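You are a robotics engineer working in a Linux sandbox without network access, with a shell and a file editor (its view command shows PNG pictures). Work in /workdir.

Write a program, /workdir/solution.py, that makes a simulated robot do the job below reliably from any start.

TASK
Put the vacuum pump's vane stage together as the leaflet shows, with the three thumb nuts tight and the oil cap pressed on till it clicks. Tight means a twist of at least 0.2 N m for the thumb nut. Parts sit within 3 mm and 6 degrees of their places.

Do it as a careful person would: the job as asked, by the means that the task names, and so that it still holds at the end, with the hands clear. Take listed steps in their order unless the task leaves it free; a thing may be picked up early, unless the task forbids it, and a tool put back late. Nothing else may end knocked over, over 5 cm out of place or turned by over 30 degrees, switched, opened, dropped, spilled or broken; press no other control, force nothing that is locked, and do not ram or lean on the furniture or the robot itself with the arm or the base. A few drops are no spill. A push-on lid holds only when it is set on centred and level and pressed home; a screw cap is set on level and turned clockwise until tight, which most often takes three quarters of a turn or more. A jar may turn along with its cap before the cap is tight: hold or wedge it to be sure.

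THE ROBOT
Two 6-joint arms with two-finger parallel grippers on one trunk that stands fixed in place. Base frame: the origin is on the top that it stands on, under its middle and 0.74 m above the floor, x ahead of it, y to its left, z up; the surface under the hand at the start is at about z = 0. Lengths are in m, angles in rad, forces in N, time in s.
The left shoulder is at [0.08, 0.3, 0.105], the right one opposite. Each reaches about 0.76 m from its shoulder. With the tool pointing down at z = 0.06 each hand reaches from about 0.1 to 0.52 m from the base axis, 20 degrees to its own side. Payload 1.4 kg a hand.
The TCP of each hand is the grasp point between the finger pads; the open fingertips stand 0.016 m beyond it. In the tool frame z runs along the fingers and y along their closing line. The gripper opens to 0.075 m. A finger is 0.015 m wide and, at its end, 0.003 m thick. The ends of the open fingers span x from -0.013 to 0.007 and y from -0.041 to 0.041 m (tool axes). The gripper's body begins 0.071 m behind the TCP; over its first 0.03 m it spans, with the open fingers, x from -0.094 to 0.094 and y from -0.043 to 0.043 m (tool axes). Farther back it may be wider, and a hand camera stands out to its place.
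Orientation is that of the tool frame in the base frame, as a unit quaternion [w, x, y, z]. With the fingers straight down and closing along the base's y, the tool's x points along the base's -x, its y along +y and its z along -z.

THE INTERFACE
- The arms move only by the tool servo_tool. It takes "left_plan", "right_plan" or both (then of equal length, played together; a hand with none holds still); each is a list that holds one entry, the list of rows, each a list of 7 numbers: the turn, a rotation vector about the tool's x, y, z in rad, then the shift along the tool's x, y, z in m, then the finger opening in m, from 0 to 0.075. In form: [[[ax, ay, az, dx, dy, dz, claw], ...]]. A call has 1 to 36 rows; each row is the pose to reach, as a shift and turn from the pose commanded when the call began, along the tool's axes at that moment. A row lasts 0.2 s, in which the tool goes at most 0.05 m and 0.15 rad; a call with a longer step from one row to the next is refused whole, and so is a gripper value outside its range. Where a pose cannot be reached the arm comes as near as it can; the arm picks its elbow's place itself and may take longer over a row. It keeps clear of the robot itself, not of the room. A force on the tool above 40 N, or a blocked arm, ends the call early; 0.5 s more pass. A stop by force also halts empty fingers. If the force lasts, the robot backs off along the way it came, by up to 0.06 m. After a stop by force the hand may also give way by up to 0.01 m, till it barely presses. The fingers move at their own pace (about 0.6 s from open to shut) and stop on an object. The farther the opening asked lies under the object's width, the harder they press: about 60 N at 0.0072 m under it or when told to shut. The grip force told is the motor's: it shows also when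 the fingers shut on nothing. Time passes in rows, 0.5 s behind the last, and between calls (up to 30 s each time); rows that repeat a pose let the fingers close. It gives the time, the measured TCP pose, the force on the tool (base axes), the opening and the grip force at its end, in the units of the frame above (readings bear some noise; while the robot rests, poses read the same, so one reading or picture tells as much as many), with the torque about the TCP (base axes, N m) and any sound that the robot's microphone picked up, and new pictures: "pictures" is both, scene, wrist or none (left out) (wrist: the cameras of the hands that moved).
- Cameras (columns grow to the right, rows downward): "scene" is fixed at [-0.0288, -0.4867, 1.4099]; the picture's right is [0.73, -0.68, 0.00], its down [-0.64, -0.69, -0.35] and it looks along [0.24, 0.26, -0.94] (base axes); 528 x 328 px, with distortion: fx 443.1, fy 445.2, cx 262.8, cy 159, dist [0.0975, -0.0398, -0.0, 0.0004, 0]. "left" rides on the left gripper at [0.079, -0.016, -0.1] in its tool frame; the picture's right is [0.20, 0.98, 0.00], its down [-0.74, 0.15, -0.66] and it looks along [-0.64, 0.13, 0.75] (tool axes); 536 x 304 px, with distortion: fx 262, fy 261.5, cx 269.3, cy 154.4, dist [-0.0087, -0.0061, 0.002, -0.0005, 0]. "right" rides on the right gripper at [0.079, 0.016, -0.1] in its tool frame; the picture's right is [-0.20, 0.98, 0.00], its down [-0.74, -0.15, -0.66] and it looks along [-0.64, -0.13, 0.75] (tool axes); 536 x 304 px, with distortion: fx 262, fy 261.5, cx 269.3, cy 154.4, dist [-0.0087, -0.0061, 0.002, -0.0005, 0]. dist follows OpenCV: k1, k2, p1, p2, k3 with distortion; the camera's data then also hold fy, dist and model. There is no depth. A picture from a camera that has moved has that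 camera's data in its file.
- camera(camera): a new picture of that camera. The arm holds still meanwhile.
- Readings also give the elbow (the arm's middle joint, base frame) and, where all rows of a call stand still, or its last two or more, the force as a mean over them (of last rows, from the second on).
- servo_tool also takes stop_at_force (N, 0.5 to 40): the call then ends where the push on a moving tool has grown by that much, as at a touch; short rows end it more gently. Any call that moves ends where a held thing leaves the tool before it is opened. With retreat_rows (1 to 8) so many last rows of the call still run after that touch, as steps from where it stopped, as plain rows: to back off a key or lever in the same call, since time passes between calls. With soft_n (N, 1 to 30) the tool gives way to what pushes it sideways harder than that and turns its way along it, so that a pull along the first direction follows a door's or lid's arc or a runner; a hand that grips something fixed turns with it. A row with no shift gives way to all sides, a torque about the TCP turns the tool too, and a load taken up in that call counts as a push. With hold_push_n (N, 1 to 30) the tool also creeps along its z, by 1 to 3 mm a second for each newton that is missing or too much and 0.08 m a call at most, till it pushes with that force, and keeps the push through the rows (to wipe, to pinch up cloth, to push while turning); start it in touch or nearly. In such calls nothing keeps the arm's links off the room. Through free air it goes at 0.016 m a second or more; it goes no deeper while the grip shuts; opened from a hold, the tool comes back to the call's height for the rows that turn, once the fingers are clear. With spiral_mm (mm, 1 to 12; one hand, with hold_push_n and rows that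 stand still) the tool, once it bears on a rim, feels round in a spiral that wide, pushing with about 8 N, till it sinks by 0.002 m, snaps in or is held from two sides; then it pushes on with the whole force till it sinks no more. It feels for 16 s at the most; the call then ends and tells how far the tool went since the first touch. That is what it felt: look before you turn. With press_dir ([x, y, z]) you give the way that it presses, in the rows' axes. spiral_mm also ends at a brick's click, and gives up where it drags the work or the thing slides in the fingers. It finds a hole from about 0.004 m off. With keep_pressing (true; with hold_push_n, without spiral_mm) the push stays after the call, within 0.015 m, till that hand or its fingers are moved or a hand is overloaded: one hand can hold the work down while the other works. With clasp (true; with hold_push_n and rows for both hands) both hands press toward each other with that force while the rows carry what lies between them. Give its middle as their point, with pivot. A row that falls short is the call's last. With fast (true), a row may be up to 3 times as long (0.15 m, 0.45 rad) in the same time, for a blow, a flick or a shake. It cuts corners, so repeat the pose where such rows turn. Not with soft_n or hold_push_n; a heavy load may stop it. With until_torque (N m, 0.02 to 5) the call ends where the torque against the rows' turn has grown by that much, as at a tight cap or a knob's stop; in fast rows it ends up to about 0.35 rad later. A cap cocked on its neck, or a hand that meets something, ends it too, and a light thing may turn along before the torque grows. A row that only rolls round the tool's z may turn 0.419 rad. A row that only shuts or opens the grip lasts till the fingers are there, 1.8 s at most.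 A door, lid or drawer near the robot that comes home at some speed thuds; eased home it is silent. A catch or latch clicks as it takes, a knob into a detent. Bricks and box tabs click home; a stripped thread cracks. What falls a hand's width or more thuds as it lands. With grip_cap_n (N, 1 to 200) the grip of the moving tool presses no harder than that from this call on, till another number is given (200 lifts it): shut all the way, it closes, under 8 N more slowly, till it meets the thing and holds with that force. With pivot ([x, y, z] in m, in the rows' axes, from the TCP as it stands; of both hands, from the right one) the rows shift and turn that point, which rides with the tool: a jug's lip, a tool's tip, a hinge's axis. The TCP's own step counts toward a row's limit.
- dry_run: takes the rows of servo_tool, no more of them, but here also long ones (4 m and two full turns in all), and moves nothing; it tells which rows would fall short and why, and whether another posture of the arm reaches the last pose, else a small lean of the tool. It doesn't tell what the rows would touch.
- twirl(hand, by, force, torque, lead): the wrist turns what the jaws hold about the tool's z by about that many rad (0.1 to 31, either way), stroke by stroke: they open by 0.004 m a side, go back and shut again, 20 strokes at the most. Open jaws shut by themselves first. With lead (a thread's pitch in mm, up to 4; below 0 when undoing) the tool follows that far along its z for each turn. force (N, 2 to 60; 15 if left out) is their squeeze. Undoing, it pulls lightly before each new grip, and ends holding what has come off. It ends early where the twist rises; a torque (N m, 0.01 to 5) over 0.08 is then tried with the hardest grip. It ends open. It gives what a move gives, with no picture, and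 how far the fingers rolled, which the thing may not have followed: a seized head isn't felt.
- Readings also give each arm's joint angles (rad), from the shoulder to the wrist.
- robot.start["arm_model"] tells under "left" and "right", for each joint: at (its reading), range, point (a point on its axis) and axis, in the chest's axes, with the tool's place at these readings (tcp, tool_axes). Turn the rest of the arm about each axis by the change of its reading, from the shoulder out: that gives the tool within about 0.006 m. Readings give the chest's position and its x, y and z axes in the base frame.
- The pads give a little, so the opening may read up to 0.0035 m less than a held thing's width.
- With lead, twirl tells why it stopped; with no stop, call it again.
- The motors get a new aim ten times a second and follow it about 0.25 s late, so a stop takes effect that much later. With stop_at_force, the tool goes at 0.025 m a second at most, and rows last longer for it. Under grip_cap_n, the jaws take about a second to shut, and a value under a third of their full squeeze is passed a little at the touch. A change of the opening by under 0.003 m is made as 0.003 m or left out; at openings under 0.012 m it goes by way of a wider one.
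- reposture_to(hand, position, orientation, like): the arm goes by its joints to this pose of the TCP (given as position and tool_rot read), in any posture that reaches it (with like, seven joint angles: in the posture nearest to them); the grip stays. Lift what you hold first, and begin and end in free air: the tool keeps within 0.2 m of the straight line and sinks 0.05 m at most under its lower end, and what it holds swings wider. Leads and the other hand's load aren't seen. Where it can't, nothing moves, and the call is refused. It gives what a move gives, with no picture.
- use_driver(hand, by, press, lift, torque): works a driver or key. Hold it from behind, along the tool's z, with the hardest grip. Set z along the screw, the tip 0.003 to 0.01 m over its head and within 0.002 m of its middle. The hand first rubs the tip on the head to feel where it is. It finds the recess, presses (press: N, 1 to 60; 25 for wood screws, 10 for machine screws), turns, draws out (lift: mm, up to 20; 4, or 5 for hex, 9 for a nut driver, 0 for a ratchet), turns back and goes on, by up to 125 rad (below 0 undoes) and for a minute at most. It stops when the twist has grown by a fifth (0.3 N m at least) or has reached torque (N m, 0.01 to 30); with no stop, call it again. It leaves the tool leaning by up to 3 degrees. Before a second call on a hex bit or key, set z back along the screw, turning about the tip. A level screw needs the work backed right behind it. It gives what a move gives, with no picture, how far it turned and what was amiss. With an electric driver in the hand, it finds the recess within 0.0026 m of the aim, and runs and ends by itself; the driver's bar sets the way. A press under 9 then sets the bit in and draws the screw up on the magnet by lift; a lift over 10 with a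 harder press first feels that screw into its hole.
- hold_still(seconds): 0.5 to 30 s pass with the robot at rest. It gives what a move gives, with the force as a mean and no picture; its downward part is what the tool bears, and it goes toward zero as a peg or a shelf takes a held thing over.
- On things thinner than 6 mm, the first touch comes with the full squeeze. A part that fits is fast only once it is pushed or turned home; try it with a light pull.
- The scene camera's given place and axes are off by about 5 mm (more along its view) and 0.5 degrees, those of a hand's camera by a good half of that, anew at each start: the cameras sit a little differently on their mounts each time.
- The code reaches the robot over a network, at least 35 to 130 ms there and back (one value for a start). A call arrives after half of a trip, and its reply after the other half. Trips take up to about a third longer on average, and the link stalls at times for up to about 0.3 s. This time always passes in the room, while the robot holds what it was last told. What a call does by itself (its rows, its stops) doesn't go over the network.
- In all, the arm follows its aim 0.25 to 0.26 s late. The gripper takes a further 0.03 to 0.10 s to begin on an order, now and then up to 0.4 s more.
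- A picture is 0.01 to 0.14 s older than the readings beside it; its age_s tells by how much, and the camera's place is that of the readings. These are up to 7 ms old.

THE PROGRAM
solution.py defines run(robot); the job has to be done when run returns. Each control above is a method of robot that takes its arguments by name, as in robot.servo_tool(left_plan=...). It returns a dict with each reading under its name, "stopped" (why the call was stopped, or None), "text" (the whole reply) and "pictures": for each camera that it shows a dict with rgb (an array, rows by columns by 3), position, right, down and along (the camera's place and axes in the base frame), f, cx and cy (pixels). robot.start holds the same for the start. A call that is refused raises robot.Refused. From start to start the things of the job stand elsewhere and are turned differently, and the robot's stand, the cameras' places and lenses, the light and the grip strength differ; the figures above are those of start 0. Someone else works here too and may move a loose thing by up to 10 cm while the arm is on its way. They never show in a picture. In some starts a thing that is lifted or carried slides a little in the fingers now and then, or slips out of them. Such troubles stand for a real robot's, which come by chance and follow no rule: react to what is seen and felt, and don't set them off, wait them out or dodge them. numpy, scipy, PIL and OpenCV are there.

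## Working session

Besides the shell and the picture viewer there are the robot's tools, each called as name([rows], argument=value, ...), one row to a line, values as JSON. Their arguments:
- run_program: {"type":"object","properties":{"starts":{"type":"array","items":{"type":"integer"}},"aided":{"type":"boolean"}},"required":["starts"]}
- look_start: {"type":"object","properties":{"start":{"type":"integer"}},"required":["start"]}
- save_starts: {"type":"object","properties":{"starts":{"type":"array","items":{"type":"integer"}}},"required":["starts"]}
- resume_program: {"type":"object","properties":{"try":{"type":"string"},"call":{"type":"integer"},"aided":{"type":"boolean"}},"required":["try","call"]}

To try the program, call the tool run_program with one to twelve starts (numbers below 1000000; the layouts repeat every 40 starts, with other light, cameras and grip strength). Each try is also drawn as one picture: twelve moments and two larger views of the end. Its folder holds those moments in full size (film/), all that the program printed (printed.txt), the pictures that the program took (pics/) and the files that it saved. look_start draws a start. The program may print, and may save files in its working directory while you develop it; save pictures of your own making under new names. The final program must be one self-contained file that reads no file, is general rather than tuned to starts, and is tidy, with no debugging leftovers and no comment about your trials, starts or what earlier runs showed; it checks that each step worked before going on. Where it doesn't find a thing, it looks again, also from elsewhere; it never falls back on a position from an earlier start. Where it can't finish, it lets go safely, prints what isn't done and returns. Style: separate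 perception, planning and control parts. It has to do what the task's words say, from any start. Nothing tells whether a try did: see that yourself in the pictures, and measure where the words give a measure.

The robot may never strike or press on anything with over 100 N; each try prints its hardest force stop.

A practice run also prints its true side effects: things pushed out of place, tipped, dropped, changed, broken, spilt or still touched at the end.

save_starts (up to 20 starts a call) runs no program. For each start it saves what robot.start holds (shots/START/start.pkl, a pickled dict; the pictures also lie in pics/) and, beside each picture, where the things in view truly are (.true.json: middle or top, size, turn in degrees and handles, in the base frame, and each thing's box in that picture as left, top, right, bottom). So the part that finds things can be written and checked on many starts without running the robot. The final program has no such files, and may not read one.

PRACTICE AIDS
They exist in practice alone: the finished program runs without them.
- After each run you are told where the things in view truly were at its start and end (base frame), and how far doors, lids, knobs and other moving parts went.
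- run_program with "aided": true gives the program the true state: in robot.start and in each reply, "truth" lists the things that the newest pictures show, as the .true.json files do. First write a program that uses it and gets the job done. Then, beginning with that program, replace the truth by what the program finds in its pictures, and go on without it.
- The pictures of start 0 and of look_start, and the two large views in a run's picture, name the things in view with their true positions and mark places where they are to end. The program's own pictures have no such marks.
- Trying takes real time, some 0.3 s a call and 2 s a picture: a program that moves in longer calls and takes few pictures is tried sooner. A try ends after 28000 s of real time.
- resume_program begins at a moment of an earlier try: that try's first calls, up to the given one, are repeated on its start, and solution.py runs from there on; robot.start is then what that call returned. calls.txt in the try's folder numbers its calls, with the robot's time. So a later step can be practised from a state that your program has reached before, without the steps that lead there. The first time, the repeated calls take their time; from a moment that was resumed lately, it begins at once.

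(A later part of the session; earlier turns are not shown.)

```bash
cd /workdir; cat src/70_job.py
```

```text
# ======================================================================================
# The job
# ======================================================================================

PARTS = {PIN: 2, ROTOR: 1, RING: 1, VANE: 4, COVER: 1, NUT: 3, CAP: 1}
ON_THE_TABLE = {PUMP: 1, LEAFLET: 1, RING: 1, COVER: 1, VANE_RACK: 1, PIN_RACK: 1, ROTOR: 1, NUT: 3, CAP: 1}
PUSH_FIT = 27.0  # N, enough for the tightest dowel or cap
TIGHT = 0.2  # N m, the least twist of a nut
THREAD = 6.8 * 2 * np.pi  # the most that a nut turns before it is down
HOME = 0.002  # how far from its place a part may seem to be


class Job:
    def __init__(self, robot):
        self.world = World()
        self.planner = Planner(self.world)
        self.lookout = Lookout(self.world, self.planner)
        self.arms = {name: Arm(robot, self.world, hand) for name, hand in self.world.hands.items()}
        self.to_do = dict(PARTS)

    # ---- the steps of the leaflet

    def seats(self):
        """The seats in their order. The first two nuts come up again, to be tried once the third is down."""
        def at(x, y, z):
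            return shift(x * MM, y * MM, z * MM)
        pump, = self.world.all(PUMP)
        for x, y in DOWELS:
            yield Seat(PIN, pump, at(x, y, -12), mouth=12, push=PUSH_FIT)
        yield Seat(ROTOR, pump, at(*SHAFT, 0), mouth=24.5)
        yield Seat(RING, pump, at(0, 0, 0), mouth=STUD_MM, release=14)
        for quarter in spin(Z, np.arange(4) * np.pi / 2):
            yield Seat(VANE, self.world.all(ROTOR)[0], quarter @ at(18.5, 0, 0), mouth=STAGE_MM, release=15)
        yield Seat(COVER, pump, at(0, 0, STAGE_MM), mouth=STUD_MM - STAGE_MM)
        nuts = [Seat(NUT, pump, at(x, y, STAGE_MM + COVER_MM), mouth=14.5, release=7.5) for x, y in STUDS]
        yield from nuts + nuts[:2]
        yield Seat(CAP, self.world.all(COVER)[0], at(0, 0, 23.2), mouth=8, push=PUSH_FIT)

    def assemble(self):
        self.persist("table", self.survey)
        for seat in self.seats():
            self.complete(seat)

    def complete(self, seat):
        def step():
            if not seat.done:
                self.fill(seat)
            if seat.kind is NUT:
                self.screw_down(seat)
        self.persist(seat.kind.name, step, seat)
        self.to_do[seat.kind] -= not seat.done
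        seat.done = True

    def persist(self, name, step, seat=None):
        """Repeats a step till it has worked, and backs off after each failure."""
        for attempt in range(12):
            try:
                if attempt:
                    self.back_off(seat)
                return step()
            except Trouble as trouble:
                print(f"{name}: {trouble}")
                trace("TROUBLE", trouble)
        raise Impasse(f"{name}: giving up")

    def fill(self, seat):
        """Brings a part home in its seat, by way of free places on the table if one grip won't do. A part
        that an earlier attempt has left in the seat is checked once more before it is taken out."""
        if seat.thing in self.world.things and seat.thing.fitted:
            with contextlib.suppress(Trouble):
                seat.thing.seen = None
                return self.check(self.arm_near(seat.thing.middle()), seat)
        self.search(PARTS)
        if seat.kind is CAP and self.world.lost_near is not None:
            self.tell_ends(*self.world.all(CAP))
        for _ in range(3):
            if self.planner.grips(self.loose(seat), seat):
                break
            thing = self.planner.random.choice(self.loose(seat))
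            self.confirm(self.arm_near(thing.middle()), thing)
            spare = self.planner.spare_seat(thing, seat)
            spare.thing = thing
            self.set_down(self.pick(spare), spare)
        arm = self.pick(seat)
        self.present(arm, seat)
        seat.thing = arm.hand.held
        with contextlib.suppress(Slip):  # so near to the seat, it may well have fallen in
            self.insert(arm, seat)
        self.release(arm, seat)
        self.check(arm, seat)

    def back_off(self, seat):
        """Gets the hands clear of the work, and puts down what they hold."""
        for arm in self.arms.values():
            if not is_parked(arm.hand):
                if arm.hand.held is None and arm.is_gripping():
                    arm.open_by(0.007)
                for _ in range(2):
                    with contextlib.suppress(Trouble):
                        arm.rise(APPROACH, learn=False)
                if arm.hand.held is not None:
                    self.set_down(arm, self.planner.spare_seat(arm.hand.held, seat))

    def finish(self):
        """Lets go, takes both hands away, and tells what is left undone."""
        for arm in self.arms.values():
            with contextlib.suppress(Trouble):
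                if arm.hand.held is not None:
                    self.back_off(None)
                if not is_parked(arm.hand):
                    self.travel(arm, PARKED)
        undone = ", ".join(f"{count} x {kind.name}" for kind, count in self.to_do.items() if count)
        print(f"Not done: {undone}." if undone else "The vane stage is together, the nuts are tight and the cap is on.")

    # ---- getting about

    def travel(self, arm, goal, opening=None, look=False):
        path = self.planner.route(arm.hand, goal, max(arm.hand.gap, opening or 0))
        if opening is not None:
            arm.opening = opening
        arm.follow(path, look=look)

    def use(self, hand):
        """The arm of a hand, once the other arm is out of its way."""
        for arm in self.arms.values():
            if arm.hand is not hand and not is_parked(arm.hand):
                self.travel(arm, PARKED)
        return self.arms[hand.name]

    def arm_near(self, point):
        return self.use(min(self.world.hands.values(), key=lambda hand: norm(point - hand.chain.base) + 0.1 * is_parked(hand)))

    def close_in(self, arm, target, tolerance):
        """Brings the tool to a target, checking by sight. The target is a function, as each picture may shift it."""
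        misses, setbacks = [], 0
        while True:
            misses.append(norm((target() - arm.hand.pose())[:3, 3]))
            trace("at grip", untwist(inverse(arm.hand.pose()) @ target()) / np.repeat([DEG, MM], 3))
            setbacks += len(misses) > 1 and misses[-1] > 0.8 * min(misses[:-1])
            if misses[-1] < tolerance or setbacks == 3:
                break
            arm.nudge(target(), target()[:3, 3], spread(1.5, 1.5, 1, 1), look=True)
        if misses[-1] > tolerance + 0.0025:
            raise Trouble("the fingers do not get to it")

    # ---- finding things

    def survey(self):
        for arm in self.arms.values():
            arm.follow(between([arm.hand.q, self.planner.raised(arm.hand, arm.hand.q, 0.1), PARKED]), look=True)
        self.search(ON_THE_TABLE)

    def search(self, wanted):
        """Looks the table over, view by view, till so many things of each kind are known. How a lost
        thing lies is told only by a close look."""
        def missing():
            return [kind for kind, count in wanted.items() if len(self.world.all(kind)) < count]
        unseen, lost_near = {kind: 1.0 for kind in missing()}, self.world.lost_near
        for k, point in enumerate(() if lost_near is None else self.lookout.close_to(lost_near)):
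            if missing():
                self.look_around(point, missing(), 1 if k else 4)
        for view in range(36):
            kinds = [kind for kind in missing() if kind is not LEAFLET or view < 8]
            if not kinds:
                return
            likely = self.lookout.expectation(lost_near)
            hand, posture = self.lookout.next_view(kinds, [likely * unseen[kind] for kind in kinds])
            self.travel(self.use(hand), posture, 0.0, look=True)
            for kind, shown in zip(kinds, self.lookout.coverage(hand, hand.q[None], kinds)):
                unseen[kind] = unseen[kind] * (1 - 0.8 * shown[0])
                while kind in missing() and (thing := self.world.discover(kind)):
                    if lost_near is not None:
                        self.world.things.remove(thing)
                        self.look_around(thing.middle(), [kind], 3)
                        break
        raise Impasse("found no " + ", no ".join(kind.name for kind in kinds))

    def look_around(self, point, kinds, views):
        """Looks at a place from several sides, till a thing of one of the kinds has shown from two."""
        arm, eyes = self.arm_near(point), []
        while len(eyes) < views and self.look_at(arm, point, 0.25, eyes, 0.0):
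            eyes.append(arm.hand.camera.pose()[:3, 3])
            for thing in filter(None, map(self.world.discover, kinds)):
                if self.inspect(arm, thing, eyes[-1:]):
                    return
                trace("phantom")
                self.world.things.remove(thing)

    def look_at(self, arm, point, distance, unlike, opening, axis=Z):
        """Takes a picture of a point from another side than some earlier ones, if the arm can."""
        tool = self.planner.viewpoint(arm.hand, point, distance, unlike, axis)
        if tool is not None:
            self.travel(arm, arm.hand.joints_for(tool), opening, look=True)
        return tool is not None

    def inspect(self, arm, thing, unlike=(), distance=0.2, axis=Z):
        """Takes a good look at a thing, and tells whether it shows."""
        return self.look_at(arm, thing.middle(), distance + 0.6 * thing.shape.radius, unlike, 0.075, axis) and thing.seen

    def confirm(self, arm, thing, unlike=(), axis=Z):
        """Takes a good look at a thing, and counts it as lost if it doesn't show."""
        if not self.inspect(arm, thing, unlike, axis=axis):
            trace("MOVED", thing.name)
            self.world.lose(thing)
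            raise Trouble("it is not where it seemed to be")

    def tell_ends(self, cap):
        """Looks at an end of the cap, to know which way round it is."""
        arm, eyes = self.arm_near(cap.middle()), []
        while len(eyes) < 3:
            self.confirm(arm, cap, eyes, cap.pose()[:3, 2])
            if self.world.sort_ends(cap):
                return
            eyes.append(arm.hand.camera.pose()[:3, 3])

    def get_bearings(self, arm, thing, q):
        """Looks at a thing from a safe distance till the hand knows its way to a posture close to it."""
        hand, eyes = arm.hand, []
        while len(eyes) < 3 and hand.doubt(q, thing) > 4.5 * MM:
            trace("doubt", thing.name, hand.doubt(q, thing) / MM)
            self.inspect(arm, thing, eyes, 0.2 if eyes else 0.23)
            eyes.append(hand.camera.pose()[:3, 3])

    # ---- picking up

    def loose(self, seat):
        """The parts that may go to a seat: the one that is meant for it, else all that are in none."""
        return [seat.thing] if seat.thing in self.world.things else [t for t in self.world.all(seat.kind) if not t.fitted]

    def choose(self, seat):
        """The best way to take a part for the seat that the robot lets an arm go."""
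        for thing, hand, k in self.planner.grips(self.loose(seat), seat):
            reach, arm = Reach(self.planner, thing, hand, k), self.use(hand)
            way_down = reach.joints((reach.height, reach.height / 2, 0, -0.003))
            with contextlib.suppress(Trouble):
                if arm.can_follow(np.r_[self.planner.route(hand, way_down[0], reach.opening), way_down], reach.opening):
                    return arm, reach
            thing.bar(hand, k)
        raise Trouble("no grip on it is left to try")

    def reach_for(self, seat):
        """Brings open fingers over a thing for the seat, planning anew if a closer look shifts it."""
        for _ in range(8):
            arm, reach = self.choose(seat)
            hand, thing, planned = arm.hand, reach.thing, reach.joints([0])[0]
            trace("grip", thing.name, hand.name, "yaw", round(yaw_of(reach.pose() @ DOWN) / DEG), "pitch", round(np.arcsin(-reach.pose()[2, 0]) / DEG), round(np.arcsin(-thing.kind.grips[reach.k][2, 0]) / DEG), round(thing.kind.widths[reach.k] / MM), "aside", thing.kind.asides[reach.k], "open", round(reach.opening / MM), "room", round(reach.room / MM), reach.height)
            if seat.parent is not None:
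                over_seat = hand.joints_for(seat.pose(seat.entry) @ thing.kind.turns @ thing.kind.grips[reach.k])
                self.get_bearings(arm, seat.parent, over_seat[ease(over_seat).argmax()])
            self.get_bearings(arm, thing, planned)
            if not abs(reach.joints([0]) - planned).max() < 0.04:
                continue
            before = thing.middle()
            self.travel(arm, reach.joints([reach.height])[0], reach.opening, look=True)
            if not thing.seen:
                self.confirm(arm, thing)
            if norm(thing.middle() - before) < 0.008 and reach.room_at([0], reach.opening)[0] > min(reach.room - MM, 0):
                if norm((hand.pose() - reach.pose(reach.height))[:3, 3]) < APPROACH:
                    return arm, reach
                thing.bar(hand, reach.k)
        raise Trouble("the hand does not get over it")

    def pick(self, seat):
        arm, reach = self.reach_for(seat)
        hand, thing = arm.hand, reach.thing
        thing.bar(hand, reach.k)
        if reach.room < 0.008:
            self.close_in(arm, lambda: reach.pose(reach.height), max(reach.room, 2.5 * MM))
        self.close_in(arm, reach.pose, 1.6 * MM)
        floor = thing.shape.lowest(thing.pose())
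        if thing.middle()[2] - floor < 0.005:  # the fingertips have to go right down beside a flat thing
            arm.rise(floor - apply(hand.pose(), FINGER_TIP)[:, 2].min() - 0.5 * MM, learn=False)
        arm.shut_on(thing.kind.widths[reach.k])
        self.world.grasp(hand, thing, reach.k)
        arm.rise(reach.height, look=True)
        trace("in hand", (untwist(thing.local @ thing.kind.grips[reach.k]) / np.repeat([DEG, MM], 3)))
        return arm

    # ---- putting in

    def carry(self, arm, seat, height, fine=False, **options):
        """Moves the held thing straight to a height over its seat. Returns how it lies to the seat."""
        thing, goal = arm.hand.held, seat.pose(height)
        if thing.kind.round:
            goal = goal @ spin(Z, yaw_of(inverse(goal) @ thing.pose()))
        if fine:
            turn = min(1.5, 0.035 / thing.shape.radius)
            arm.nudge(goal @ inverse(thing.local), thing.pose()[:3, 3], spread(turn, turn, 0.7, 1.5), look=True)
        else:
            arm.move(goal @ inverse(thing.local), look=True, **options)
        return self.report(thing, seat, f"at {height / MM:.0f}")

    def present(self, arm, seat):
        hand = arm.hand
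        turn = self.planner.best_turn(hand, seat)
        if turn is None:
            raise Trouble("its place is out of reach")
        seat.local = seat.local @ turn
        self.travel(arm, hand.joints_for(seat.pose(seat.entry) @ inverse(hand.held.local)), look=True)
        self.report(hand.held, seat, "presented")

    def line_up(self, arm, seat):
        """Brings the held thing just over the mouth of its seat."""
        offset = seat.offset(arm.hand.held)
        for _ in range(5):
            if offset[5] < seat.mouth + MM:
                arm.rise(seat.mouth + 0.006 - offset[5])
            offset = self.carry(arm, seat, seat.mouth + (0.004 if norm(offset[3:5]) < 0.006 else 0.01), fine=True)
            if norm(offset[3:5]) < 0.8 * MM and abs(offset[2]) * arm.hand.held.shape.radius < 0.6 * MM:
                return

    def insert(self, arm, seat):
        """Lowers the held thing through the mouth of its seat, by sight and then by feel."""
        thing, arm.clicked = arm.hand.held, False
        for _ in range(4):
            self.line_up(arm, seat)
            offset = self.carry(arm, seat, max(seat.mouth - 0.007, seat.release - 0.002), learn=False)
            if offset[5] > seat.mouth - 0.004:
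                arm.feel_in(8, 0.004)
                offset = self.report(thing, seat, "spiral")
            if offset[5] < seat.mouth - 0.004:
                break
            self.world.touch(thing, seat.pose(seat.mouth)[2, 3])
        else:
            raise Trouble("it does not go in")
        if offset[5] > seat.release + 0.003:
            offset = self.carry(arm, seat, seat.release, learn=False)
        if seat.push or offset[5] > seat.release + 0.003:
            arm.press(seat.push or 12)
            offset = self.report(thing, seat, "pressed")
        if offset[5] > seat.release + 0.004 and not seat.push:
            raise Trouble("it sticks on the way in")

    def release(self, arm, seat):
        """Lets go, and looks where the thing has come to rest. All but a nut or a push fit slide on down."""
        thing = seat.thing
        rest = np.clip(seat.offset(thing)[5], 0, seat.mouth - 0.004) * (1 if seat.kind is NUT or seat.push else 0.25)
        self.world.release(arm.hand, thing, seat.parent, seat.local @ shift(0, 0, rest), spread(1, 1, 0.6, 1 + seat.release / MM / 3))
        thing.fitted = True
        arm.open_by(0.007)
        arm.rise(APPROACH, look=True)
        self.report(thing, seat, f"left {thing.seen}")

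    def set_down(self, arm, spare):
        """Leaves the held thing in a free place of the table."""
        thing = arm.hand.held
        self.present(arm, spare)
        self.line_up(arm, spare)
        _, _, yaw, x, y, _ = self.carry(arm, spare, -0.002, learn=False)
        self.world.release(arm.hand, thing, None, shift(x, y, 0) @ spare.pose(), spread(0.05, 3 + abs(yaw) / DEG, 2, 0.2))
        arm.open_by(0.012)
        arm.rise(APPROACH, look=True)

    def check(self, arm, seat):
        """Makes sure that a thing is in its seat, and presses it home if it stands proud."""
        thing, eyes = seat.thing, []
        while not self.shows_in_seat(thing, seat):
            if len(eyes) == 2:
                self.world.lose(thing)
                raise Trouble("it is not in its place")
            self.inspect(arm, thing, eyes)
            eyes.append(arm.hand.camera.pose()[:3, 3])
        offset = seat.offset(thing)
        if norm(offset[3:5]) > 1.5 * HOME or norm(offset[:3]) > 5 * DEG:
            raise Trouble("it sits askew")
        if thing.kind is CAP and not arm.clicked:
            self.tamp(arm, thing, seat)
            if not arm.clicked:
                raise Trouble("it has not clicked")
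        elif thing.kind is not NUT and offset[5] > HOME and self.tamp(arm, thing, seat) > HOME + 1.5 * MM:
            raise Trouble("it does not go home")

    def shows_in_seat(self, thing, seat):
        """Whether the newest picture shows it. Of a vane that is home, only a brown patch in the slot shows."""
        if thing.kind is not VANE or thing.seen and seat.offset(thing)[5] > 0.007:
            return thing.seen
        thing.put(seat.parent, seat.local, spread(1, 1, 0.6, 0.5))
        return self.world.shows_colour(thing, VANE.crowns)

    def tamp(self, arm, thing, seat):
        """Presses on a thing with the shut fingertips. Returns the height over the seat at which they feel it."""
        hand = arm.hand
        tips = self.planner.fingertips_on(hand, thing)
        self.travel(arm, hand.joints_for(shift(0, 0, APPROACH) @ thing.pose() @ tips), 0.0, look=True)
        self.close_in(arm, lambda: thing.pose() @ shift(0, 0, 0.004) @ tips, 1.5 * MM)
        arm.move(seat.pose() @ tips, learn=False)
        arm.press(seat.push or 10)
        height = (hand.pose() - seat.pose() @ tips)[2, 3]
        trace("tamped", height / MM)
        thing.put(seat.parent, seat.local @ shift(0, 0, max(height, 0.0)), spread(1, 1, 0.6, 1))
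        arm.rise(APPROACH, look=True)
        return height

    # ---- the nuts

    def screw_down(self, seat):
        """Turns a nut clockwise, stroke by stroke, till it is down and withstands twice the least twist,
        or till the fingers have slid round it for more than a turn under one and a half times that."""
        nut, slid = seat.thing, 0.0
        hand, grips = self.planner.stroke(nut, seat)
        arm, sweep, free_turn = self.use(hand), len(grips) * NUT_STEP, 0.0 if seat.done else THREAD
        self.get_bearings(arm, seat.parent, hand.joints_for(seat.pose() @ grips[0]))
        self.travel(arm, hand.joints_for(seat.pose(APPROACH) @ grips[0]), NUT_OPENING, look=True)
        for turned in np.arange(0, free_turn + 6 * np.pi, sweep):
            self.close_in(arm, lambda: seat.pose() @ grips[0], 2.5 * MM)
            arm.shut_on(NUT.widths[0])
            path = np.r_[[hand.q], hand.joints_for(seat.pose() @ grips[1:])]
            withstood = arm.wring(path, 2.1 * TIGHT, briskly=turned < free_turn)
            slid += sweep * (withstood > 1.5 * TIGHT)
            arm.rest(NUT_OPENING, rows=3)
            self.world.belief.loosen(nut.slot, spread(0, 0, 0, 0.7))
            arm.follow(np.r_[[hand.q], path[norm(path - hand.q).argmin():0:-1], [hand.joints_for(seat.pose() @ grips[0])]], look=True)
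            if self.report(nut, seat, f"stroke {withstood:.2f}")[5] < HOME and (withstood >= 2.1 * TIGHT or slid > 3 * np.pi):
                arm.rise(APPROACH)
                return
        raise Trouble("it does not come tight")

    def report(self, thing, seat, what):
        e = seat.offset(thing)
        trace(what, (e[:3] / DEG).round(1), (e[3:] / MM).round(1))
        return e


def run(robot):
    job = Job(robot)
    try:
        job.assemble()
    except (Impasse, robot.Refused) as reason:
        print(reason)
    job.finish()
```

```bash
cd /workdir; cat src/60_control.py; sed -n 1,200p src/20_shapes.py | grep -n "FINGER\|def hand_spheres" 
```

```text
# ======================================================================================
# Control: moving one arm against the friction of its joints
# ======================================================================================

def read_pose(reply, name):
    w, x, y, z = reply[name + "_tool_rot"]
    return pose(Rotation.from_quat([x, y, z, w]).as_matrix(), reply[name + "_position"])


def read_joints(reply, hand):
    """The joint readings, sharpened by the tool's pose, which is told with more digits."""
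    q = np.array(reply[hand.name + "_joint angles"])[[0, 1, 3, 4, 5, 6]]
    T, told = hand.chain.tool(q), read_pose(reply, hand.name)
    miss = np.r_[untwist(told @ inverse(T))[:3], told[:3, 3] - T[:3, 3]]
    J, weight = hand.chain.jacobian(q, T[:3, 3]), np.repeat([8e-4, 1e-4], 3) ** -2
    return q + np.linalg.solve(J.T @ (J * weight[:, None]) + np.eye(6) / 7e-4 ** 2, J.T @ (weight * miss))


STIFFNESS = np.array([80.0, 80, 80, 10, 10, 10])  # of the joints, in N m per rad
SCATTER = np.array([2.1, 3.6, 4.2, 3.3, 2.3, 2.8]) * 1e-3  # of where they come to rest


class Lag:
    """A joint stops short of its aim by its friction, and droops under weight. This learns by how
    much, with a small Kalman filter for each joint."""

    def __init__(self, hand):
        self.hand = hand
        # Columns: friction, its growth with reach, droop, its growth with reach and with the load.
        self.terms = MM * np.array([[10, 0, 0, 0, 0], [20, 60, -2, -10, -120], [21, 20, -4, -30, -120],
                                    [24, 0, 0, 0, -980], [22, 0, 0, 0, -980], [18, 0, 0, 0, -980]])
        sigma = abs(self.terms) * 0.25 + MM * np.array([1, 15, 3, 25, 0])
        self.cov = sigma[:, :, None] ** 2 * np.eye(5)

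    def causes(self, q, heading):
        own, load = self.hand.levers(q)
        own = own - [0, 0.25, 0.25, 0, 0, 0]
        return np.stack(np.broadcast_arrays(heading, heading * own, 1, own, load), -1)

    def aim(self, q, heading=0.0):
        """The aim that brings the joints to q, each coming from the side that its heading tells."""
        return q + (self.causes(q, heading) * self.terms).sum(-1)

    def learn(self, miss, heading, driven, scatter):
        self.cov[:, [0, 2], [0, 2]] += 0.0005 ** 2
        for j, causes in zip(np.flatnonzero(driven), self.causes(self.hand.q, heading)[driven]):
            gain = self.cov[j] @ causes / (causes @ self.cov[j] @ causes + scatter ** 2 + 0.1 * miss[j] ** 2)
            self.terms[j] -= gain * miss[j]
            self.cov[j] -= np.outer(gain, causes @ self.cov[j])


class Arm:
    """Turns joint paths into rows for one arm, and passes what it is told on to the world."""

    def __init__(self, robot, world, hand):
        self.robot, self.world, self.hand, self.name = robot, world, hand, hand.name
        self.lag, self.command, self.opening, self.clicked = Lag(hand), None, 0.075, False
        self.take(robot.start)

    def take(self, reply):
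        """Passes a reply's readings and pictures on to the world."""
        self.reply = reply
        self.clicked |= any(sound in str(reply.get("heard")) for sound in ("snap", "click"))
        for hand in self.world.hands.values():
            hand.moved_to(read_joints(reply, hand))
            hand.gap = reply[hand.name + "_finger_gap"]
        if reply.get("stopped") or any("out of reach" in key for key in reply):
            self.command = None
        if self.hand.held is not None and (self.hand.gap < 0.5 * self.hand.held_gap or "left the tool" in str(reply["stopped"])):
            self.world.lose(self.hand.held)
            raise Slip("it slipped out of the fingers")
        if reply is not self.robot.start and self.name in (reply.get("pictures") or {}):
            self.world.look(self.hand, reply["pictures"][self.name])

    def anchor(self):
        """Makes the commanded pose, which the rows count from, a known one."""
        T = self.hand.chain.tool(self.lag.aim(self.hand.q))
        x, y, z, w = Rotation.from_matrix(T[:3, :3]).as_quat().tolist()
        with contextlib.suppress(self.robot.Refused):
            self.take(self.robot.reposture_to(hand=self.name, position=T[:3, 3].tolist(), orientation=[w, x, y, z]))
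        self.command = T

    def send(self, aims, look=False, openings=None, **options):
        """Runs through the joint aims, one row each, with more rows where a step is too long."""
        if self.command is None:
            self.anchor()
        chain = self.hand.chain
        openings = np.broadcast_to(self.opening if openings is None else openings, len(aims))
        rows, last = [], self.command
        for T, opening in zip(chain.tool(np.asarray(aims)), openings):
            step = untwist(inverse(last) @ T)
            count = int(max(norm(step[:3]) / 0.148, norm(step[3:]) / 0.049)) + 1
            rows += [(last @ twist(step * k / count), float(opening)) for k in range(1, count + 1)]
            last = T
        self.opening = float(openings[-1])
        while rows and self.command is not None:
            now, rows = rows[:36], rows[36:]
            plan = [[*untwist(inverse(self.command) @ T).tolist(), opening] for T, opening in now]
            self.command = now[-1][0]
            self.take(self.robot.servo_tool(**{self.name + "_plan": [plan]}, **options,
                                            pictures="wrist" if look and not rows else "none"))
        return self.command is not None

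    def paced(self, path, stride):
        """The path cut into rows of even length that start and end gently."""
        T = self.hand.chain.tool(path)
        turn = np.arccos(np.clip((np.einsum("nij,nij->n", T[1:, :3, :3], T[:-1, :3, :3]) - 1) / 2, -1, 1))
        along = np.r_[0, np.cumsum(np.maximum(norm(np.diff(T[:, :3, 3], axis=0)) / stride, turn / 0.125))]
        marks = np.cumsum(np.r_[0.5, np.ones(max(0, int(np.ceil(along[-1] - 1)))), 0.5])
        return np.array([np.interp(marks / marks[-1] * along[-1], along, joint) for joint in path.T]).T

    def follow(self, path, stride=0.04, look=False, learn=True, **options):
        """Follows a path of joint vectors that begins where the arm is."""
        start = self.hand.q
        marks = self.paced(np.asarray(path), stride)
        steps = np.diff(marks, axis=0, prepend=start[None])
        heading = np.clip(steps / 0.0008, -1, 1)
        aims = self.lag.aim(np.r_[[start], marks, marks[-1:], marks[-1:]], np.r_[heading[:1], heading, heading[-1:], 0 * heading[:1]])
        done = self.send(np.clip(aims, JOINT_LOW + 0.003, JOINT_HIGH - 0.003), look, **options)
        trace("follow", self, start, marks, aims, learn)
        miss = self.hand.q - marks[-1]
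        far = abs(marks[-1] - start).max() > 0.4
        if done and learn:
            driven = (abs(heading[-1]) == 1) & (abs(marks[-1] - start) > 0.004) & (abs(miss) < 0.02)
            self.lag.learn(miss, heading[-1], driven, 0.01 if far else 0.004)
        if far or learn and abs(miss).max() > 0.015:
            self.command = None
        return done

    def line_to(self, tool):
        """The path that takes the true tool straight to a pose."""
        start = self.hand.pose()
        step = untwist(inverse(start) @ tool)
        count = int(max(norm(step[:3]) / 0.1, norm(step[3:]) / 0.01)) + 1
        path = self.hand.joints_for(np.array([start @ twist(step * k / count) for k in range(1, count + 1)]))
        if joint_margin(path).min() < -0.04:
            raise Trouble("the arm cannot reach that pose")
        return np.r_[[self.hand.q], path]

    def move(self, tool, stride=0.012, **options):
        return self.follow(self.line_to(tool), stride, **options)

    def nudge(self, tool, point, tolerance, **options):
        """Corrects a small miss of a point that rides with the tool. Each joint that moves comes to
        rest a little at random, so only those move that are worth it."""
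        hand = self.hand
        change = tool @ inverse(hand.pose())
        miss = np.r_[untwist(change)[:3], apply(change, point[None])[0] - point] / tolerance
        if norm(miss) > 6:
            return self.move(tool, **options)
        J = hand.chain.jacobian(hand.q + hand.error(hand.q), point) / tolerance[:, None]
        choices = []
        for moving in itertools.product((0, 1), repeat=6):
            A = J * moving
            step = np.linalg.solve(A.T @ A + np.eye(6) / 0.05 ** 2, A.T @ miss)
            outside = max(0.0, -joint_margin(hand.q + step))
            choices.append((np.sum((A @ step - miss) ** 2) + np.sum((A * SCATTER) ** 2) + 1e3 * outside, step))
        return self.follow([hand.q, hand.q + min(choices[1:], key=lambda choice: choice[0])[1]], **options)

    def rise(self, height, **options):
        return self.move(shift(0, 0, height) @ self.hand.pose(), **options)

    def can_follow(self, path, opening):
        """Asks the robot whether it would let the arm go along a path."""
        if self.command is None:
            self.anchor()
        tools = self.hand.chain.tool(self.lag.aim(path[np.linspace(0, len(path) - 1, min(len(path), 36)).astype(int)]))
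        plan = [[*untwist(inverse(self.command) @ T).tolist(), float(opening)] for T in tools]
        return "fall short" not in self.robot.dry_run(**{self.name + "_plan": [plan]})["text"]

    def press(self, force, look=True):
        """Pushes straight down with a force, or as much of it as the wrist bears, by aiming each joint
        past its place. Then it lets up again."""
        hand = self.hand
        torque = hand.chain.jacobian(hand.q + hand.error(hand.q), hand.pose()[:3, 3])[5] * -force
        torque *= min(1.0, 0.33 / abs(torque / STIFFNESS).max())
        shares = np.r_[np.linspace(0, 1, 7)[1:], 1, 1, 1][:, None]
        self.send(self.lag.aim(hand.q + shares * torque / STIFFNESS, np.clip(torque, -1, 1)))
        pressed = self.reply
        self.rest(rows=2, look=look)
        return pressed

    def wring(self, path, torque, briskly):
        """Turns what the fingers hold clockwise along a path: briskly till it gets stiff, then in ever
        smaller steps till it withstands a torque at rest. Returns the most that it withstood."""
        hand, withstood = self.hand, [0.0]
        if briskly and self.follow(path, learn=False, until_torque=0.35):
            return 0.0
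        fine = np.insert(path, range(1, len(path)), (path[1:] + path[:-1]) / 2, axis=0)
        k = norm(fine - hand.q).argmin()
        while withstood[-1] < torque and k < len(fine) - 1:
            k = min(k + 1 + int(14 * (torque - withstood[-1])) * (len(withstood) > 1), len(fine) - 1)
            self.send([self.lag.aim(fine[k], np.clip((fine[k] - fine[k - 1]) / 0.002, -1, 1))] * 3)
            wound_up = yaw_of(hand.chain.tool(hand.q) @ inverse(hand.chain.tool(fine[k]))) * STIFFNESS[5]
            withstood.append(min(self.reply[self.name + "_ft_torque"][2], wound_up + 0.1))
            trace("wring", k, self.reply[self.name + "_ft_torque"][2], round(wound_up, 2))
        return max(withstood)

    def is_gripping(self):
        return self.opening == 0 and self.hand.gap > 0.002

    def shut_on(self, width):
        self.rest(0.0, rows=4)
        trace("gap", self.hand.gap / MM, width / MM)
        if abs(self.hand.gap + MM - width) > 3 * MM:
            raise Trouble("the fingers missed it")

    def open_by(self, width):
        self.rest(min(self.hand.gap + width, 0.075), rows=3)

    def feel_in(self, force, radius):
        """Presses down and feels round in a spiral till the held thing sinks."""
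        reply = self.robot.servo_tool(**{self.name + "_plan": [[[0.0] * 6 + [self.opening]] * 2]}, hold_push_n=force,
                                      spiral_mm=radius / MM, press_dir=(-self.hand.pose()[2, :3]).tolist(), pictures="wrist")
        self.command = None
        self.take(reply)

    def rest(self, opening=None, rows=1, look=False, **options):
        """Stays put, perhaps to move the fingers or to take a picture."""
        return self.send([self.lag.aim(self.hand.q)] * rows, look, opening, **options)
```

```bash
cd /workdir; grep -n "FINGER\b\|FINGER_\|def hand_spheres\|def guard_spheres" src/*.py | head -30; sed -n '/^FINGER/,$p' src/20_shapes.py | head -80; cat tmp/d2.py
```

```text
src/20_shapes.py:241:FINGER = np.array([[15, -6.7, 2.8], [-12.2, -29.8, 7.5], [-48.7, -65, 22.5], [-70, -93, 24.5]])
src/20_shapes.py:242:FINGER_FRONT = 5.7
src/20_shapes.py:243:FINGER_TIP = np.array([(x, 0, FINGER[0, 0]) for x in (FINGER_FRONT, FINGER[0, 1])]) * MM
src/20_shapes.py:252:        levels = [[corner(x, y, z) for x in (FINGER_FRONT, back) for y in (0, thick)] for z, back, thick in FINGER]
src/20_shapes.py:266:def hand_spheres(gap, camera_y):
src/20_shapes.py:271:            back, thick = (np.interp(-z, -FINGER[:, 0], FINGER[:, k]) for k in (1, 2))
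src/20_shapes.py:273:            spheres += rod((FINGER_FRONT - r, side * (y + r), z), (back + r, side * (y + r), z), r, max(2.4 * r, 7))
src/20_shapes.py:282:def guard_spheres(camera_y):
src/25_kinds.py:13:        beyond = ((top - floor) / 2 - FINGER_FRONT * abs(np.sin(pitch))) / np.cos(pitch)
src/25_kinds.py:16:                @ spin(Y, -pitch) @ DOWN @ shift(0, 0, (beyond - FINGER[0, 0]) * MM))
src/25_kinds.py:27:        x, _, z = apply(tool, FINGER_TIP).T
src/70_job.py:272:            arm.rise(floor - apply(hand.pose(), FINGER_TIP)[:, 2].min() - 0.5 * MM, learn=False)
FINGER = np.array([[15, -6.7, 2.8], [-12.2, -29.8, 7.5], [-48.7, -65, 22.5], [-70, -93, 24.5]])
FINGER_FRONT = 5.7
FINGER_TIP = np.array([(x, 0, FINGER[0, 0]) for x in (FINGER_FRONT, FINGER[0, 1])]) * MM


def finger_shape(gap, camera_y):
    """Both fingers in the tool frame, with the edges that the hand's camera sees well."""
    s = Shape()
    for side in (-1, 1):
        def corner(x, y, z):
            return x, side * (gap / MM / 2 + y), z
        levels = [[corner(x, y, z) for x in (FINGER_FRONT, back) for y in (0, thick)] for z, back, thick in FINGER]
        s.solids += [Hull(np.array(a + b) * MM) for a, b in zip(levels, levels[1:])]
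        tip = corner(5.52, 0, 14.96)
        s.line(tip, corner(5.52, 2.8, 14.96), corner(5.75, 7.52, -12.23), corner(5.94, 22.53, -48.66))
        if gap > 12 * MM and gap / 2 - side * camera_y > 4 * MM:
            s.line(tip, corner(-6.73, 0, 14.75), corner(-29.76, 0.78, -12), corner(-55.27, 2.67, -40))
    return s.finish()


def rod(start, end, radius, spacing):
    """Spheres (x, y, z, radius) along a line."""
    return [(*centre, radius) for centre in np.linspace(start, end, int(norm(np.subtract(end, start)) / spacing) + 2)]


def hand_spheres(gap, camera_y):
    """Spheres in the tool frame that fill the fingers, the gripper and its camera."""
    spheres, y = [], gap / MM / 2
    for side in (-1, 1):
        for z in (13.5, 10, 6, 1, -5, -12, -20, -30, -42, -56):
            back, thick = (np.interp(-z, -FINGER[:, 0], FINGER[:, k]) for k in (1, 2))
            r = thick / 2
            spheres += rod((FINGER_FRONT - r, side * (y + r), z), (back + r, side * (y + r), z), r, max(2.4 * r, 7))
        spheres += rod((-46, side * (y + 12), -30), (-91, side * (y + 22), -70), 2, 15)
    if gap < 0.022:  # too narrow a slot to let a stud pass
        spheres += rod((-18, 0, -2), (-89, 0, -70), 3, 8)
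    spheres += [(x, y, -86, 18) for x in (-78, -44, -10) for y in (-48, -16, 16, 48)]
    spheres += rod((28, 0, -102), (80, 1.2 * camera_y / MM, -112), 26, 30) + rod((-44, 0, -125), (-44, 0, -166), 40, 50)
    return np.array(spheres) * MM


def guard_spheres(camera_y):
    """Spheres in the tool frame that the robot keeps clear of its own body, whatever the opening."""
    spheres = rod((50, 0.8 * camera_y / MM, -103), (84, 1.15 * camera_y / MM, -115), 29, 20)
    spheres += rod((0, -57, -63), (0, 57, -63), 25, 25) + rod((-89, 0, -78), (-78, 0, -221), 24, 25)
    for side in (-1, 1):
        spheres += rod((-1, 37 * side, 3), (-87, 55 * side, -67), 24, 20) + rod((3, 53 * side, -34), (-47, 60 * side, -67), 20, 25)
    return np.array(spheres) * MM
import sys; sys.path.insert(0,'/workdir/dev')
from cp import *
ims=[]
for st,ns,cpn in ((36,(55,63,98),80),(37,(78,93,171,185,197),108),(7,(85,129),104)):
    job=job_at(f'33:{st}',cpn); p=job.planner; h=job.world.hands['left']; LOG,EV=load(f'33:{st}')
    for n in ns:
        r=LOG[n][2]; q=read_joints(r,h); e=[e for e in EV if e['ev']=='follow' and e['n']==n]; T=h.pose_at(q)
        sp=hand_spheres(r['left_finger_gap'],h.camera_y); c=apply(T,sp[:,:3]); z=c[:,2]-sp[:,3]
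        D=[(round((t.shape.distance(apply(inverse(t.pose()),c))-sp[:,3]).min()*1e3),t.name[:5]) for t in job.world.things if t.kind is not PIN]
        print(st,n,q,'miss',q-e[0]['marks'][-1] if e else '','tips',(apply(T,FINGER_TIP)[:,2]*1e3).round(),'cam',round(z[-6:-2].min()*1e3),min(D),r['left_ft_force'],r['left_ft_torque'])
        if n in (55,63,78,171,185,85): ims.append(show(LOG,EV,n,1.1,590,334))
mont(ims,3,1,'/workdir/tmp/a.png')
```

```bash
cd /workdir; cat src/35_world.py
```

```text
def in_work_area(points):
    """Whether an arm can get to a thing there."""
    return (np.hypot(points[:, 0] - 0.06, abs(points[:, 1]) - 0.3) < 0.66) & (points[:, 0] > -0.05) & (points[:, 0] < 0.65)


class Thing(Frame):
    """A thing of the job. Its parent is the hand that holds it, the thing it sits in, or None."""

    def __init__(self, belief, kind, parent, local, sigma):
        super().__init__(belief, parent, local, sigma)
        self.kind, self.shape, self.name = kind, kind.shape, kind.name
        self.seen = None  # in the newest picture: True, False (missing) or None (out of sight)
        self.fitted = False
        self.barred = {}  # for each hand, the grips that have not worked where it is now

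    def bar(self, hand, k):
        """Rules out a grip, and those that are much like it."""
        alike = np.linalg.norm(self.kind.grips - self.kind.grips[k], axis=(1, 2)) < 0.15
        self.barred[hand] = self.barred.get(hand, False) | alike & (self.kind.asides == self.kind.asides[k])

    def middle(self):
        return apply(self.pose(), self.shape.middle[None])[0]

    def jolt(self):
        """The covariance of what a push or a slide may do to the pose between two pictures."""
        if isinstance(self.parent, Hand):
            from_pads = adjoint(inverse(self.local) @ shift(0, 0, 0.008))
            return from_pads @ np.diag(np.square([0.01, 0.07, 0.02, 1.5 * MM, 0.15 * MM, 2 * MM])) @ from_pads.T
        if self.parent is None and len(self.kind.grips):
            return level(self.pose(), spread(0.1, 4, 2.5, 0.1))
        return np.diag(spread(1, 2, 1, 1) ** 2)


class World:
    """Both hands and all things found so far."""

    def __init__(self):
        self.belief = Belief()
        self.hands = {name: Hand(self.belief, name) for name in ("left", "right")}
        self.things, self.picture, self.viewer = [], None, None
        self.lost_near, self.picked_from = None, {}

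    def add(self, kind, local, sigma, parent=None):
        self.things.append(Thing(self.belief, kind, parent, local, sigma))
        return self.things[-1]

    def all(self, kind):
        return [thing for thing in self.things if thing.kind is kind]

    def distance(self, points, but=None, size=0.0):
        """How far each point is from the nearest known thing that is bigger than a size."""
        return np.min([np.ones(len(points))] + [thing.shape.distance(apply(inverse(thing.pose()), points)) for thing in self.things
                                                if thing is not but and thing.shape.radius > size], axis=0)

    def grasp(self, hand, thing, k):
        """Notes that the pads have squared the thing up and centred it between them."""
        grip, swept = thing.kind.grips[k], shift(0, thing.kind.asides[k], 0)
        closing, point = grip[:3, 1], grip[:3, 3]
        self.picked_from[thing.kind], thing.barred, thing.fitted = [thing.pose()], {}, False
        thing.put(hand, swept @ inverse(hand.pose()) @ thing.pose(), spread(1.2, 3, 0.7 + 20 * thing.shape.radius, 0.5))
        rows = np.array([np.r_[np.cross(point, closing), closing] / (0.15 * MM),
                         np.r_[np.cross(Z, closing), 0, 0, 0] / (0.3 * DEG)])
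        self.belief.update(hand, thing, inverse(grip), rows.T @ rows)
        hand.held, hand.held_gap = thing, hand.gap

    def release(self, hand, thing, parent, local, sigma):
        """Notes where a thing has been let go, or has slipped out."""
        thing.put(parent, local, sigma)
        hand.held = None
        if thing not in self.things:
            self.things.append(thing)

    def lose(self, thing):
        """Forgets a thing that is no longer where it was, but for where to begin looking."""
        self.things.remove(thing)
        self.lost_near = thing.middle() * [1, 1, 0.2]
        if isinstance(thing.parent, Hand):
            thing.parent.held = None

    def touch(self, thing, height):
        """Notes that a held thing stands on something at a height. A picture tells its distance poorly,
        so the estimate gives way along the line of sight."""
        T = thing.pose()
        ray = unit(T[:3, 3] - thing.parent.camera.pose()[:3, 3])
        slide = np.clip((height - T[2, 3]) / ray[2], -0.005, 0.005)
        thing.local = thing.local @ shift(T[:3, :3].T @ ray * slide * 0.7)

    def blockers(self, hand, thing=None):
        """What may hide the thing from the hand's camera, with the poses in that camera."""
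        into = inverse(hand.camera.pose())
        found = [(hand.fingers(), inverse(hand.camera.local))]
        for other in self.things:
            if other is not thing:
                if thing is not None:
                    a, b = (apply(into @ t.pose(), t.shape.middle[None])[0] for t in (thing, other))
                    if angle_between(a, b) > 1.3 * (thing.shape.radius / norm(a) + other.shape.radius / norm(b)):
                        continue
                found.append((other.shape, into @ other.pose()))
        return found

    def look(self, hand, data):
        """Brings the estimates in line with a new picture from the hand's camera."""
        self.picture, self.viewer = Picture(data, covered_rows=48), hand
        if hand.held is None and hand.gap > 0.014 and hand.finger_looks < 8:
            self.sight_fingers(hand)
        eye = hand.camera.pose()[:3, 3]
        for thing in sorted(self.things, key=lambda t: norm(t.pose()[:3, 3] - eye) / min(t.shape.radius, 0.1)):
            thing.seen = self.sight(hand, thing, overview=eye[2] > 0.33)

    def sight_fingers(self, hand):
        T, J = self.belief.relation(hand.camera, hand)
        fit = fit_shape(self.picture, hand.fingers(), T, 2 * J @ self.belief.cov @ J.T)
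        if fit and fit.support > 0.6:
            self.belief.update(hand.camera, hand, fit.T, 0.3 * fit.information, 0.3 * fit.pull)
            hand.finger_looks += 1

    def sight(self, hand, thing, overview):
        """Fits a known thing to the newest picture. Tells whether it is there; None if that doesn't show."""
        T, J = self.belief.relation(hand.camera, thing)
        cov = J @ self.belief.cov @ J.T
        doubt = np.sqrt(np.trace(cov[3:, 3:]))
        if overview:
            if thing.parent is not None or norm(T[:3, 3]) > 0.65 or doubt > 1.5 * thing.shape.radius:
                return None
        elif thing.kind is LEAFLET or norm(T[:3, 3]) > 0.22 + 3 * thing.shape.radius:
            return None
        blockers, jolt = self.blockers(hand, thing), thing.jolt()
        fit = fit_shape(self.picture, thing.shape, T, 2 * cov + 0.05 * jolt, blockers)
        if fit is None or fit.length < 30 + min(1.2 * thing.shape.radius / MM, 150):
            return None
        if fit.support < 0.7:
            moved = fit_shape(self.picture, thing.shape, T, 2 * cov + jolt, blockers)
            if moved and moved.support > fit.support + 0.05 + 6 / fit.length:
                fit = moved
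        trace("sight", hand, thing, fit, T, cov)
        if fit.support < (0.7 if doubt > 0.01 else 0.45):
            return False
        if fit.surprise(T, cov) > 25:
            if not len(thing.kind.grips):
                self.belief.loosen(hand.slot[12:], 2 * hand.SLACK)
            elif fit.support < 0.6 or fit.surprise(T, cov + 4 * jolt) > 25:
                return None
            else:
                size = next(s for s in (0.03, 0.1, 0.3, 1, 4) if s == 4 or fit.surprise(T, cov + s * jolt) < 10)
                self.belief.cov[np.ix_(thing.slot, thing.slot)] += size * jolt
        trust = 0.2 if overview else 1.0
        self.belief.update(hand.camera, thing, fit.T, trust * fit.information, trust * fit.pull)
        return True

    def shows_colour(self, thing, spots):
        """Whether the newest picture has the colour of a thing at some spots of it."""
        spots = apply(inverse(self.viewer.camera.pose()) @ thing.pose(), spots)
        return self.picture.shows(self.picture.project(spots)).all() and self.picture.shows_colour(thing.kind.colour, spots)

    def sort_ends(self, cap):
        """Turns the estimate of the cap end for end if its dark bore says so. Tells whether an end shows."""
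        T, middle = inverse(self.viewer.camera.pose()) @ cap.pose(), cap.shape.middle
        facing = unit(inverse(T)[:3, 3] - middle)[2]
        if abs(facing) < 0.45:
            return False
        rings = middle * (1 + np.sign(facing)) + spin(Z, ALL_ROUND * DEG)[:, :3, 0] * np.reshape([2.5 * MM, 8.5 * MM], (2, 1, 1))
        inner, outer = np.median(self.picture.sample(self.picture.rgb, self.picture.project(apply(T, rings)))[..., 0], axis=1)
        trace("cap end", round(facing, 2), round(inner), round(outer))
        if (inner < 0.7 * outer) != (facing < 0):
            cap.turn_by(shift(2 * middle) @ spin(X, np.pi))
        return True

    # ---- finding things. Once one has been lost, they may lie any way, and on top of others.

    def discover(self, kind):
        """Adds a thing of the kind if the newest picture shows one that isn't known yet."""
        camera, shape = self.viewer.camera.pose(), kind.shape
        blockers, fits = self.blockers(self.viewer), []
        tilt, yaw = (2.5, 3) if self.lost_near is None else (5, 6)
        streaks = lying_pins(self.picture, camera) if kind is PIN else []
        for k, T in enumerate(streaks + self.candidates(camera, kind)):
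            prior = inverse(camera) @ T
            ray = np.r_[0, 0, 0, unit(inverse(prior)[:3, 3])] * 0.012
            cov = level(T, spread(tilt, yaw, 2 + 10 * shape.radius, 0.1)) + np.outer(ray, ray)
            fit = fit_shape(self.picture, shape, prior, cov, blockers)
            if fit is not None and fit.length > 0.4 * Outline(self.picture, shape, fit.T).length:
                fit.support += 0.4 * (k < len(streaks))
                fits.append((fit, T))
        fits.sort(key=lambda f: 6 / f[0].length - f[0].support)
        rays = [apply(fit.T, shape.middle[None])[0] for fit, _ in fits]
        for k, (fit, T) in enumerate(fits):
            beaten = any(angle_between(better, rays[k]) * norm(better) < min(shape.radius, 0.04) for better in rays[:k])
            if not beaten and self.is_convincing(kind, fit) and not self.may_be_known(kind, rays[k]):
                return self.admit(kind, fit, T)
        return None

    def candidates(self, camera, kind):
        """Rough poses at which the newest picture may show a thing of the kind."""
        if kind is LEAFLET:
            places = np.mgrid[0.3:0.75:0.008, -0.7:0.7:0.008, 0:1].reshape(3, -1).T
            return scan(self.picture, camera, kind.shape, kind.rests[0], places, np.arange(-0.6, 0.6, 0.03), 8)
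        found, places = list(self.picked_from.get(kind, ())), self.resting_places(camera, kind)
        for rest in kind.rests[:1 if self.lost_near is None else None]:
            middles = apply(inverse(camera), places + apply(rest, kind.shape.middle[None]))
            likely = room_in_view(middles) > 0.005
            if len(kind.grips):
                likely[likely] = self.picture.shows_colour(kind.colour, middles[likely, None] + (kind.spots - kind.shape.middle) * rest[2, 2])
            if likely.any():
                found += scan(self.picture, camera, kind.shape, rest, places[likely], kind.yaws(rest), 8)
        return found

    def resting_places(self, camera, kind):
        """Free places near a camera on which a thing of the kind may rest."""
        table = np.mgrid[-0.15:0.72:0.004, -0.85:0.85:0.004, 0:1].reshape(3, -1).T
        seen = apply(inverse(camera), table)
        table = places = table[(room_in_view(seen) > -0.06) & (norm(seen) < min(0.64, 1.8 * camera[2, 3])) & in_work_area(table)]
        for thing in self.things if self.lost_near is not None else ():
            T = thing.pose()
            for solid in thing.shape.solids:
                top = solid.corners[:, 2].max() * Z
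                above = solid.distance(apply(inverse(T), table) * [1, 1, 0] + top) < 0.3 * kind.shape.radius
                places = np.r_[places, table[above] + T[2, 3] * Z + top]
        return places[self.distance(places + 3 * MM * Z, size=0.7 * kind.shape.radius) > 2 * MM]

    def is_convincing(self, kind, fit):
        if fit.support < kind.proof or self.picture.shows_colour(kind.colour, apply(fit.T, kind.spots)) == kind.plain:
            return False
        if kind is LEAFLET:
            return fit.length > 200 and np.linalg.eigvalsh(fit.information[3:5, 3:5]).min() > (2 * MM) ** -2
        T = self.viewer.camera.pose() @ fit.T
        middle = apply(T, kind.shape.middle[None])
        return (in_work_area(middle)[0] and self.distance(middle, size=0.7 * kind.shape.radius)[0] > (middle[0, 2] - kind.shape.lowest(T)) / 4
                and np.mean(room_in_view(apply(fit.T, kind.shape.corners)) > -0.008) > 0.85
                and fit.length > (0.8 if self.lost_near is None else 0.55) * Outline(self.picture, kind.shape, fit.T).length)

    def may_be_known(self, kind, middle):
        """Whether a known thing of the kind may have its middle there, in the frame of the camera."""
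        for thing in self.all(kind):
            T, J = self.belief.relation(self.viewer.camera, thing)
            J, miss = T[:3, :3] @ J[3:], middle - apply(T, kind.shape.middle[None])[0]
            cov = J @ self.belief.cov @ J.T + np.eye(3) * (4 * MM) ** 2 + np.outer(middle, middle) * 0.04 ** 2
            if miss @ np.linalg.solve(cov, miss) < 14:
                return True
        return False

    def admit(self, kind, fit, T):
        """Adds a thing that was fitted near the pose T. It rests on the table unless it touches another."""
        camera = self.viewer.camera
        if self.lost_near is not None and self.distance(apply(camera.pose() @ fit.T, kind.shape.skin)).min() < 0.003:
            thing = self.add(kind, T, spread(10, 10, 50, 5))
        else:
            yaw = 0.1 if len(kind.yaws(T)) == 1 else 20
            thing = self.add(kind, shift(0, 0, -kind.shape.lowest(T)) @ T, spread(0.05, yaw, 50, 0.2))
        self.belief.update(camera, thing, fit.T, 0.2 * fit.information, 0.2 * fit.pull)
        thing.seen = True
        trace("found", kind.name, round(fit.support, 2), round(fit.length), (thing.middle() / MM).round(1), thing.pose()[:3, 2].round(2), round(yaw_of(thing.pose()) / DEG))
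        for other in self.things[:-1]:
            if other.parent is None and other.shape.radius < 0.7 * kind.shape.radius and self.distance(other.middle()[None], but=other)[0] < 0:
                self.things.remove(other)  # it was only a part of this one
        if kind in CONTENTS:
            content, places = CONTENTS[kind]
            for place in places:
                self.add(content, shift(np.array(place) * MM), spread(0.7, 1, 0.4, 0.2), thing)
        return thing
```

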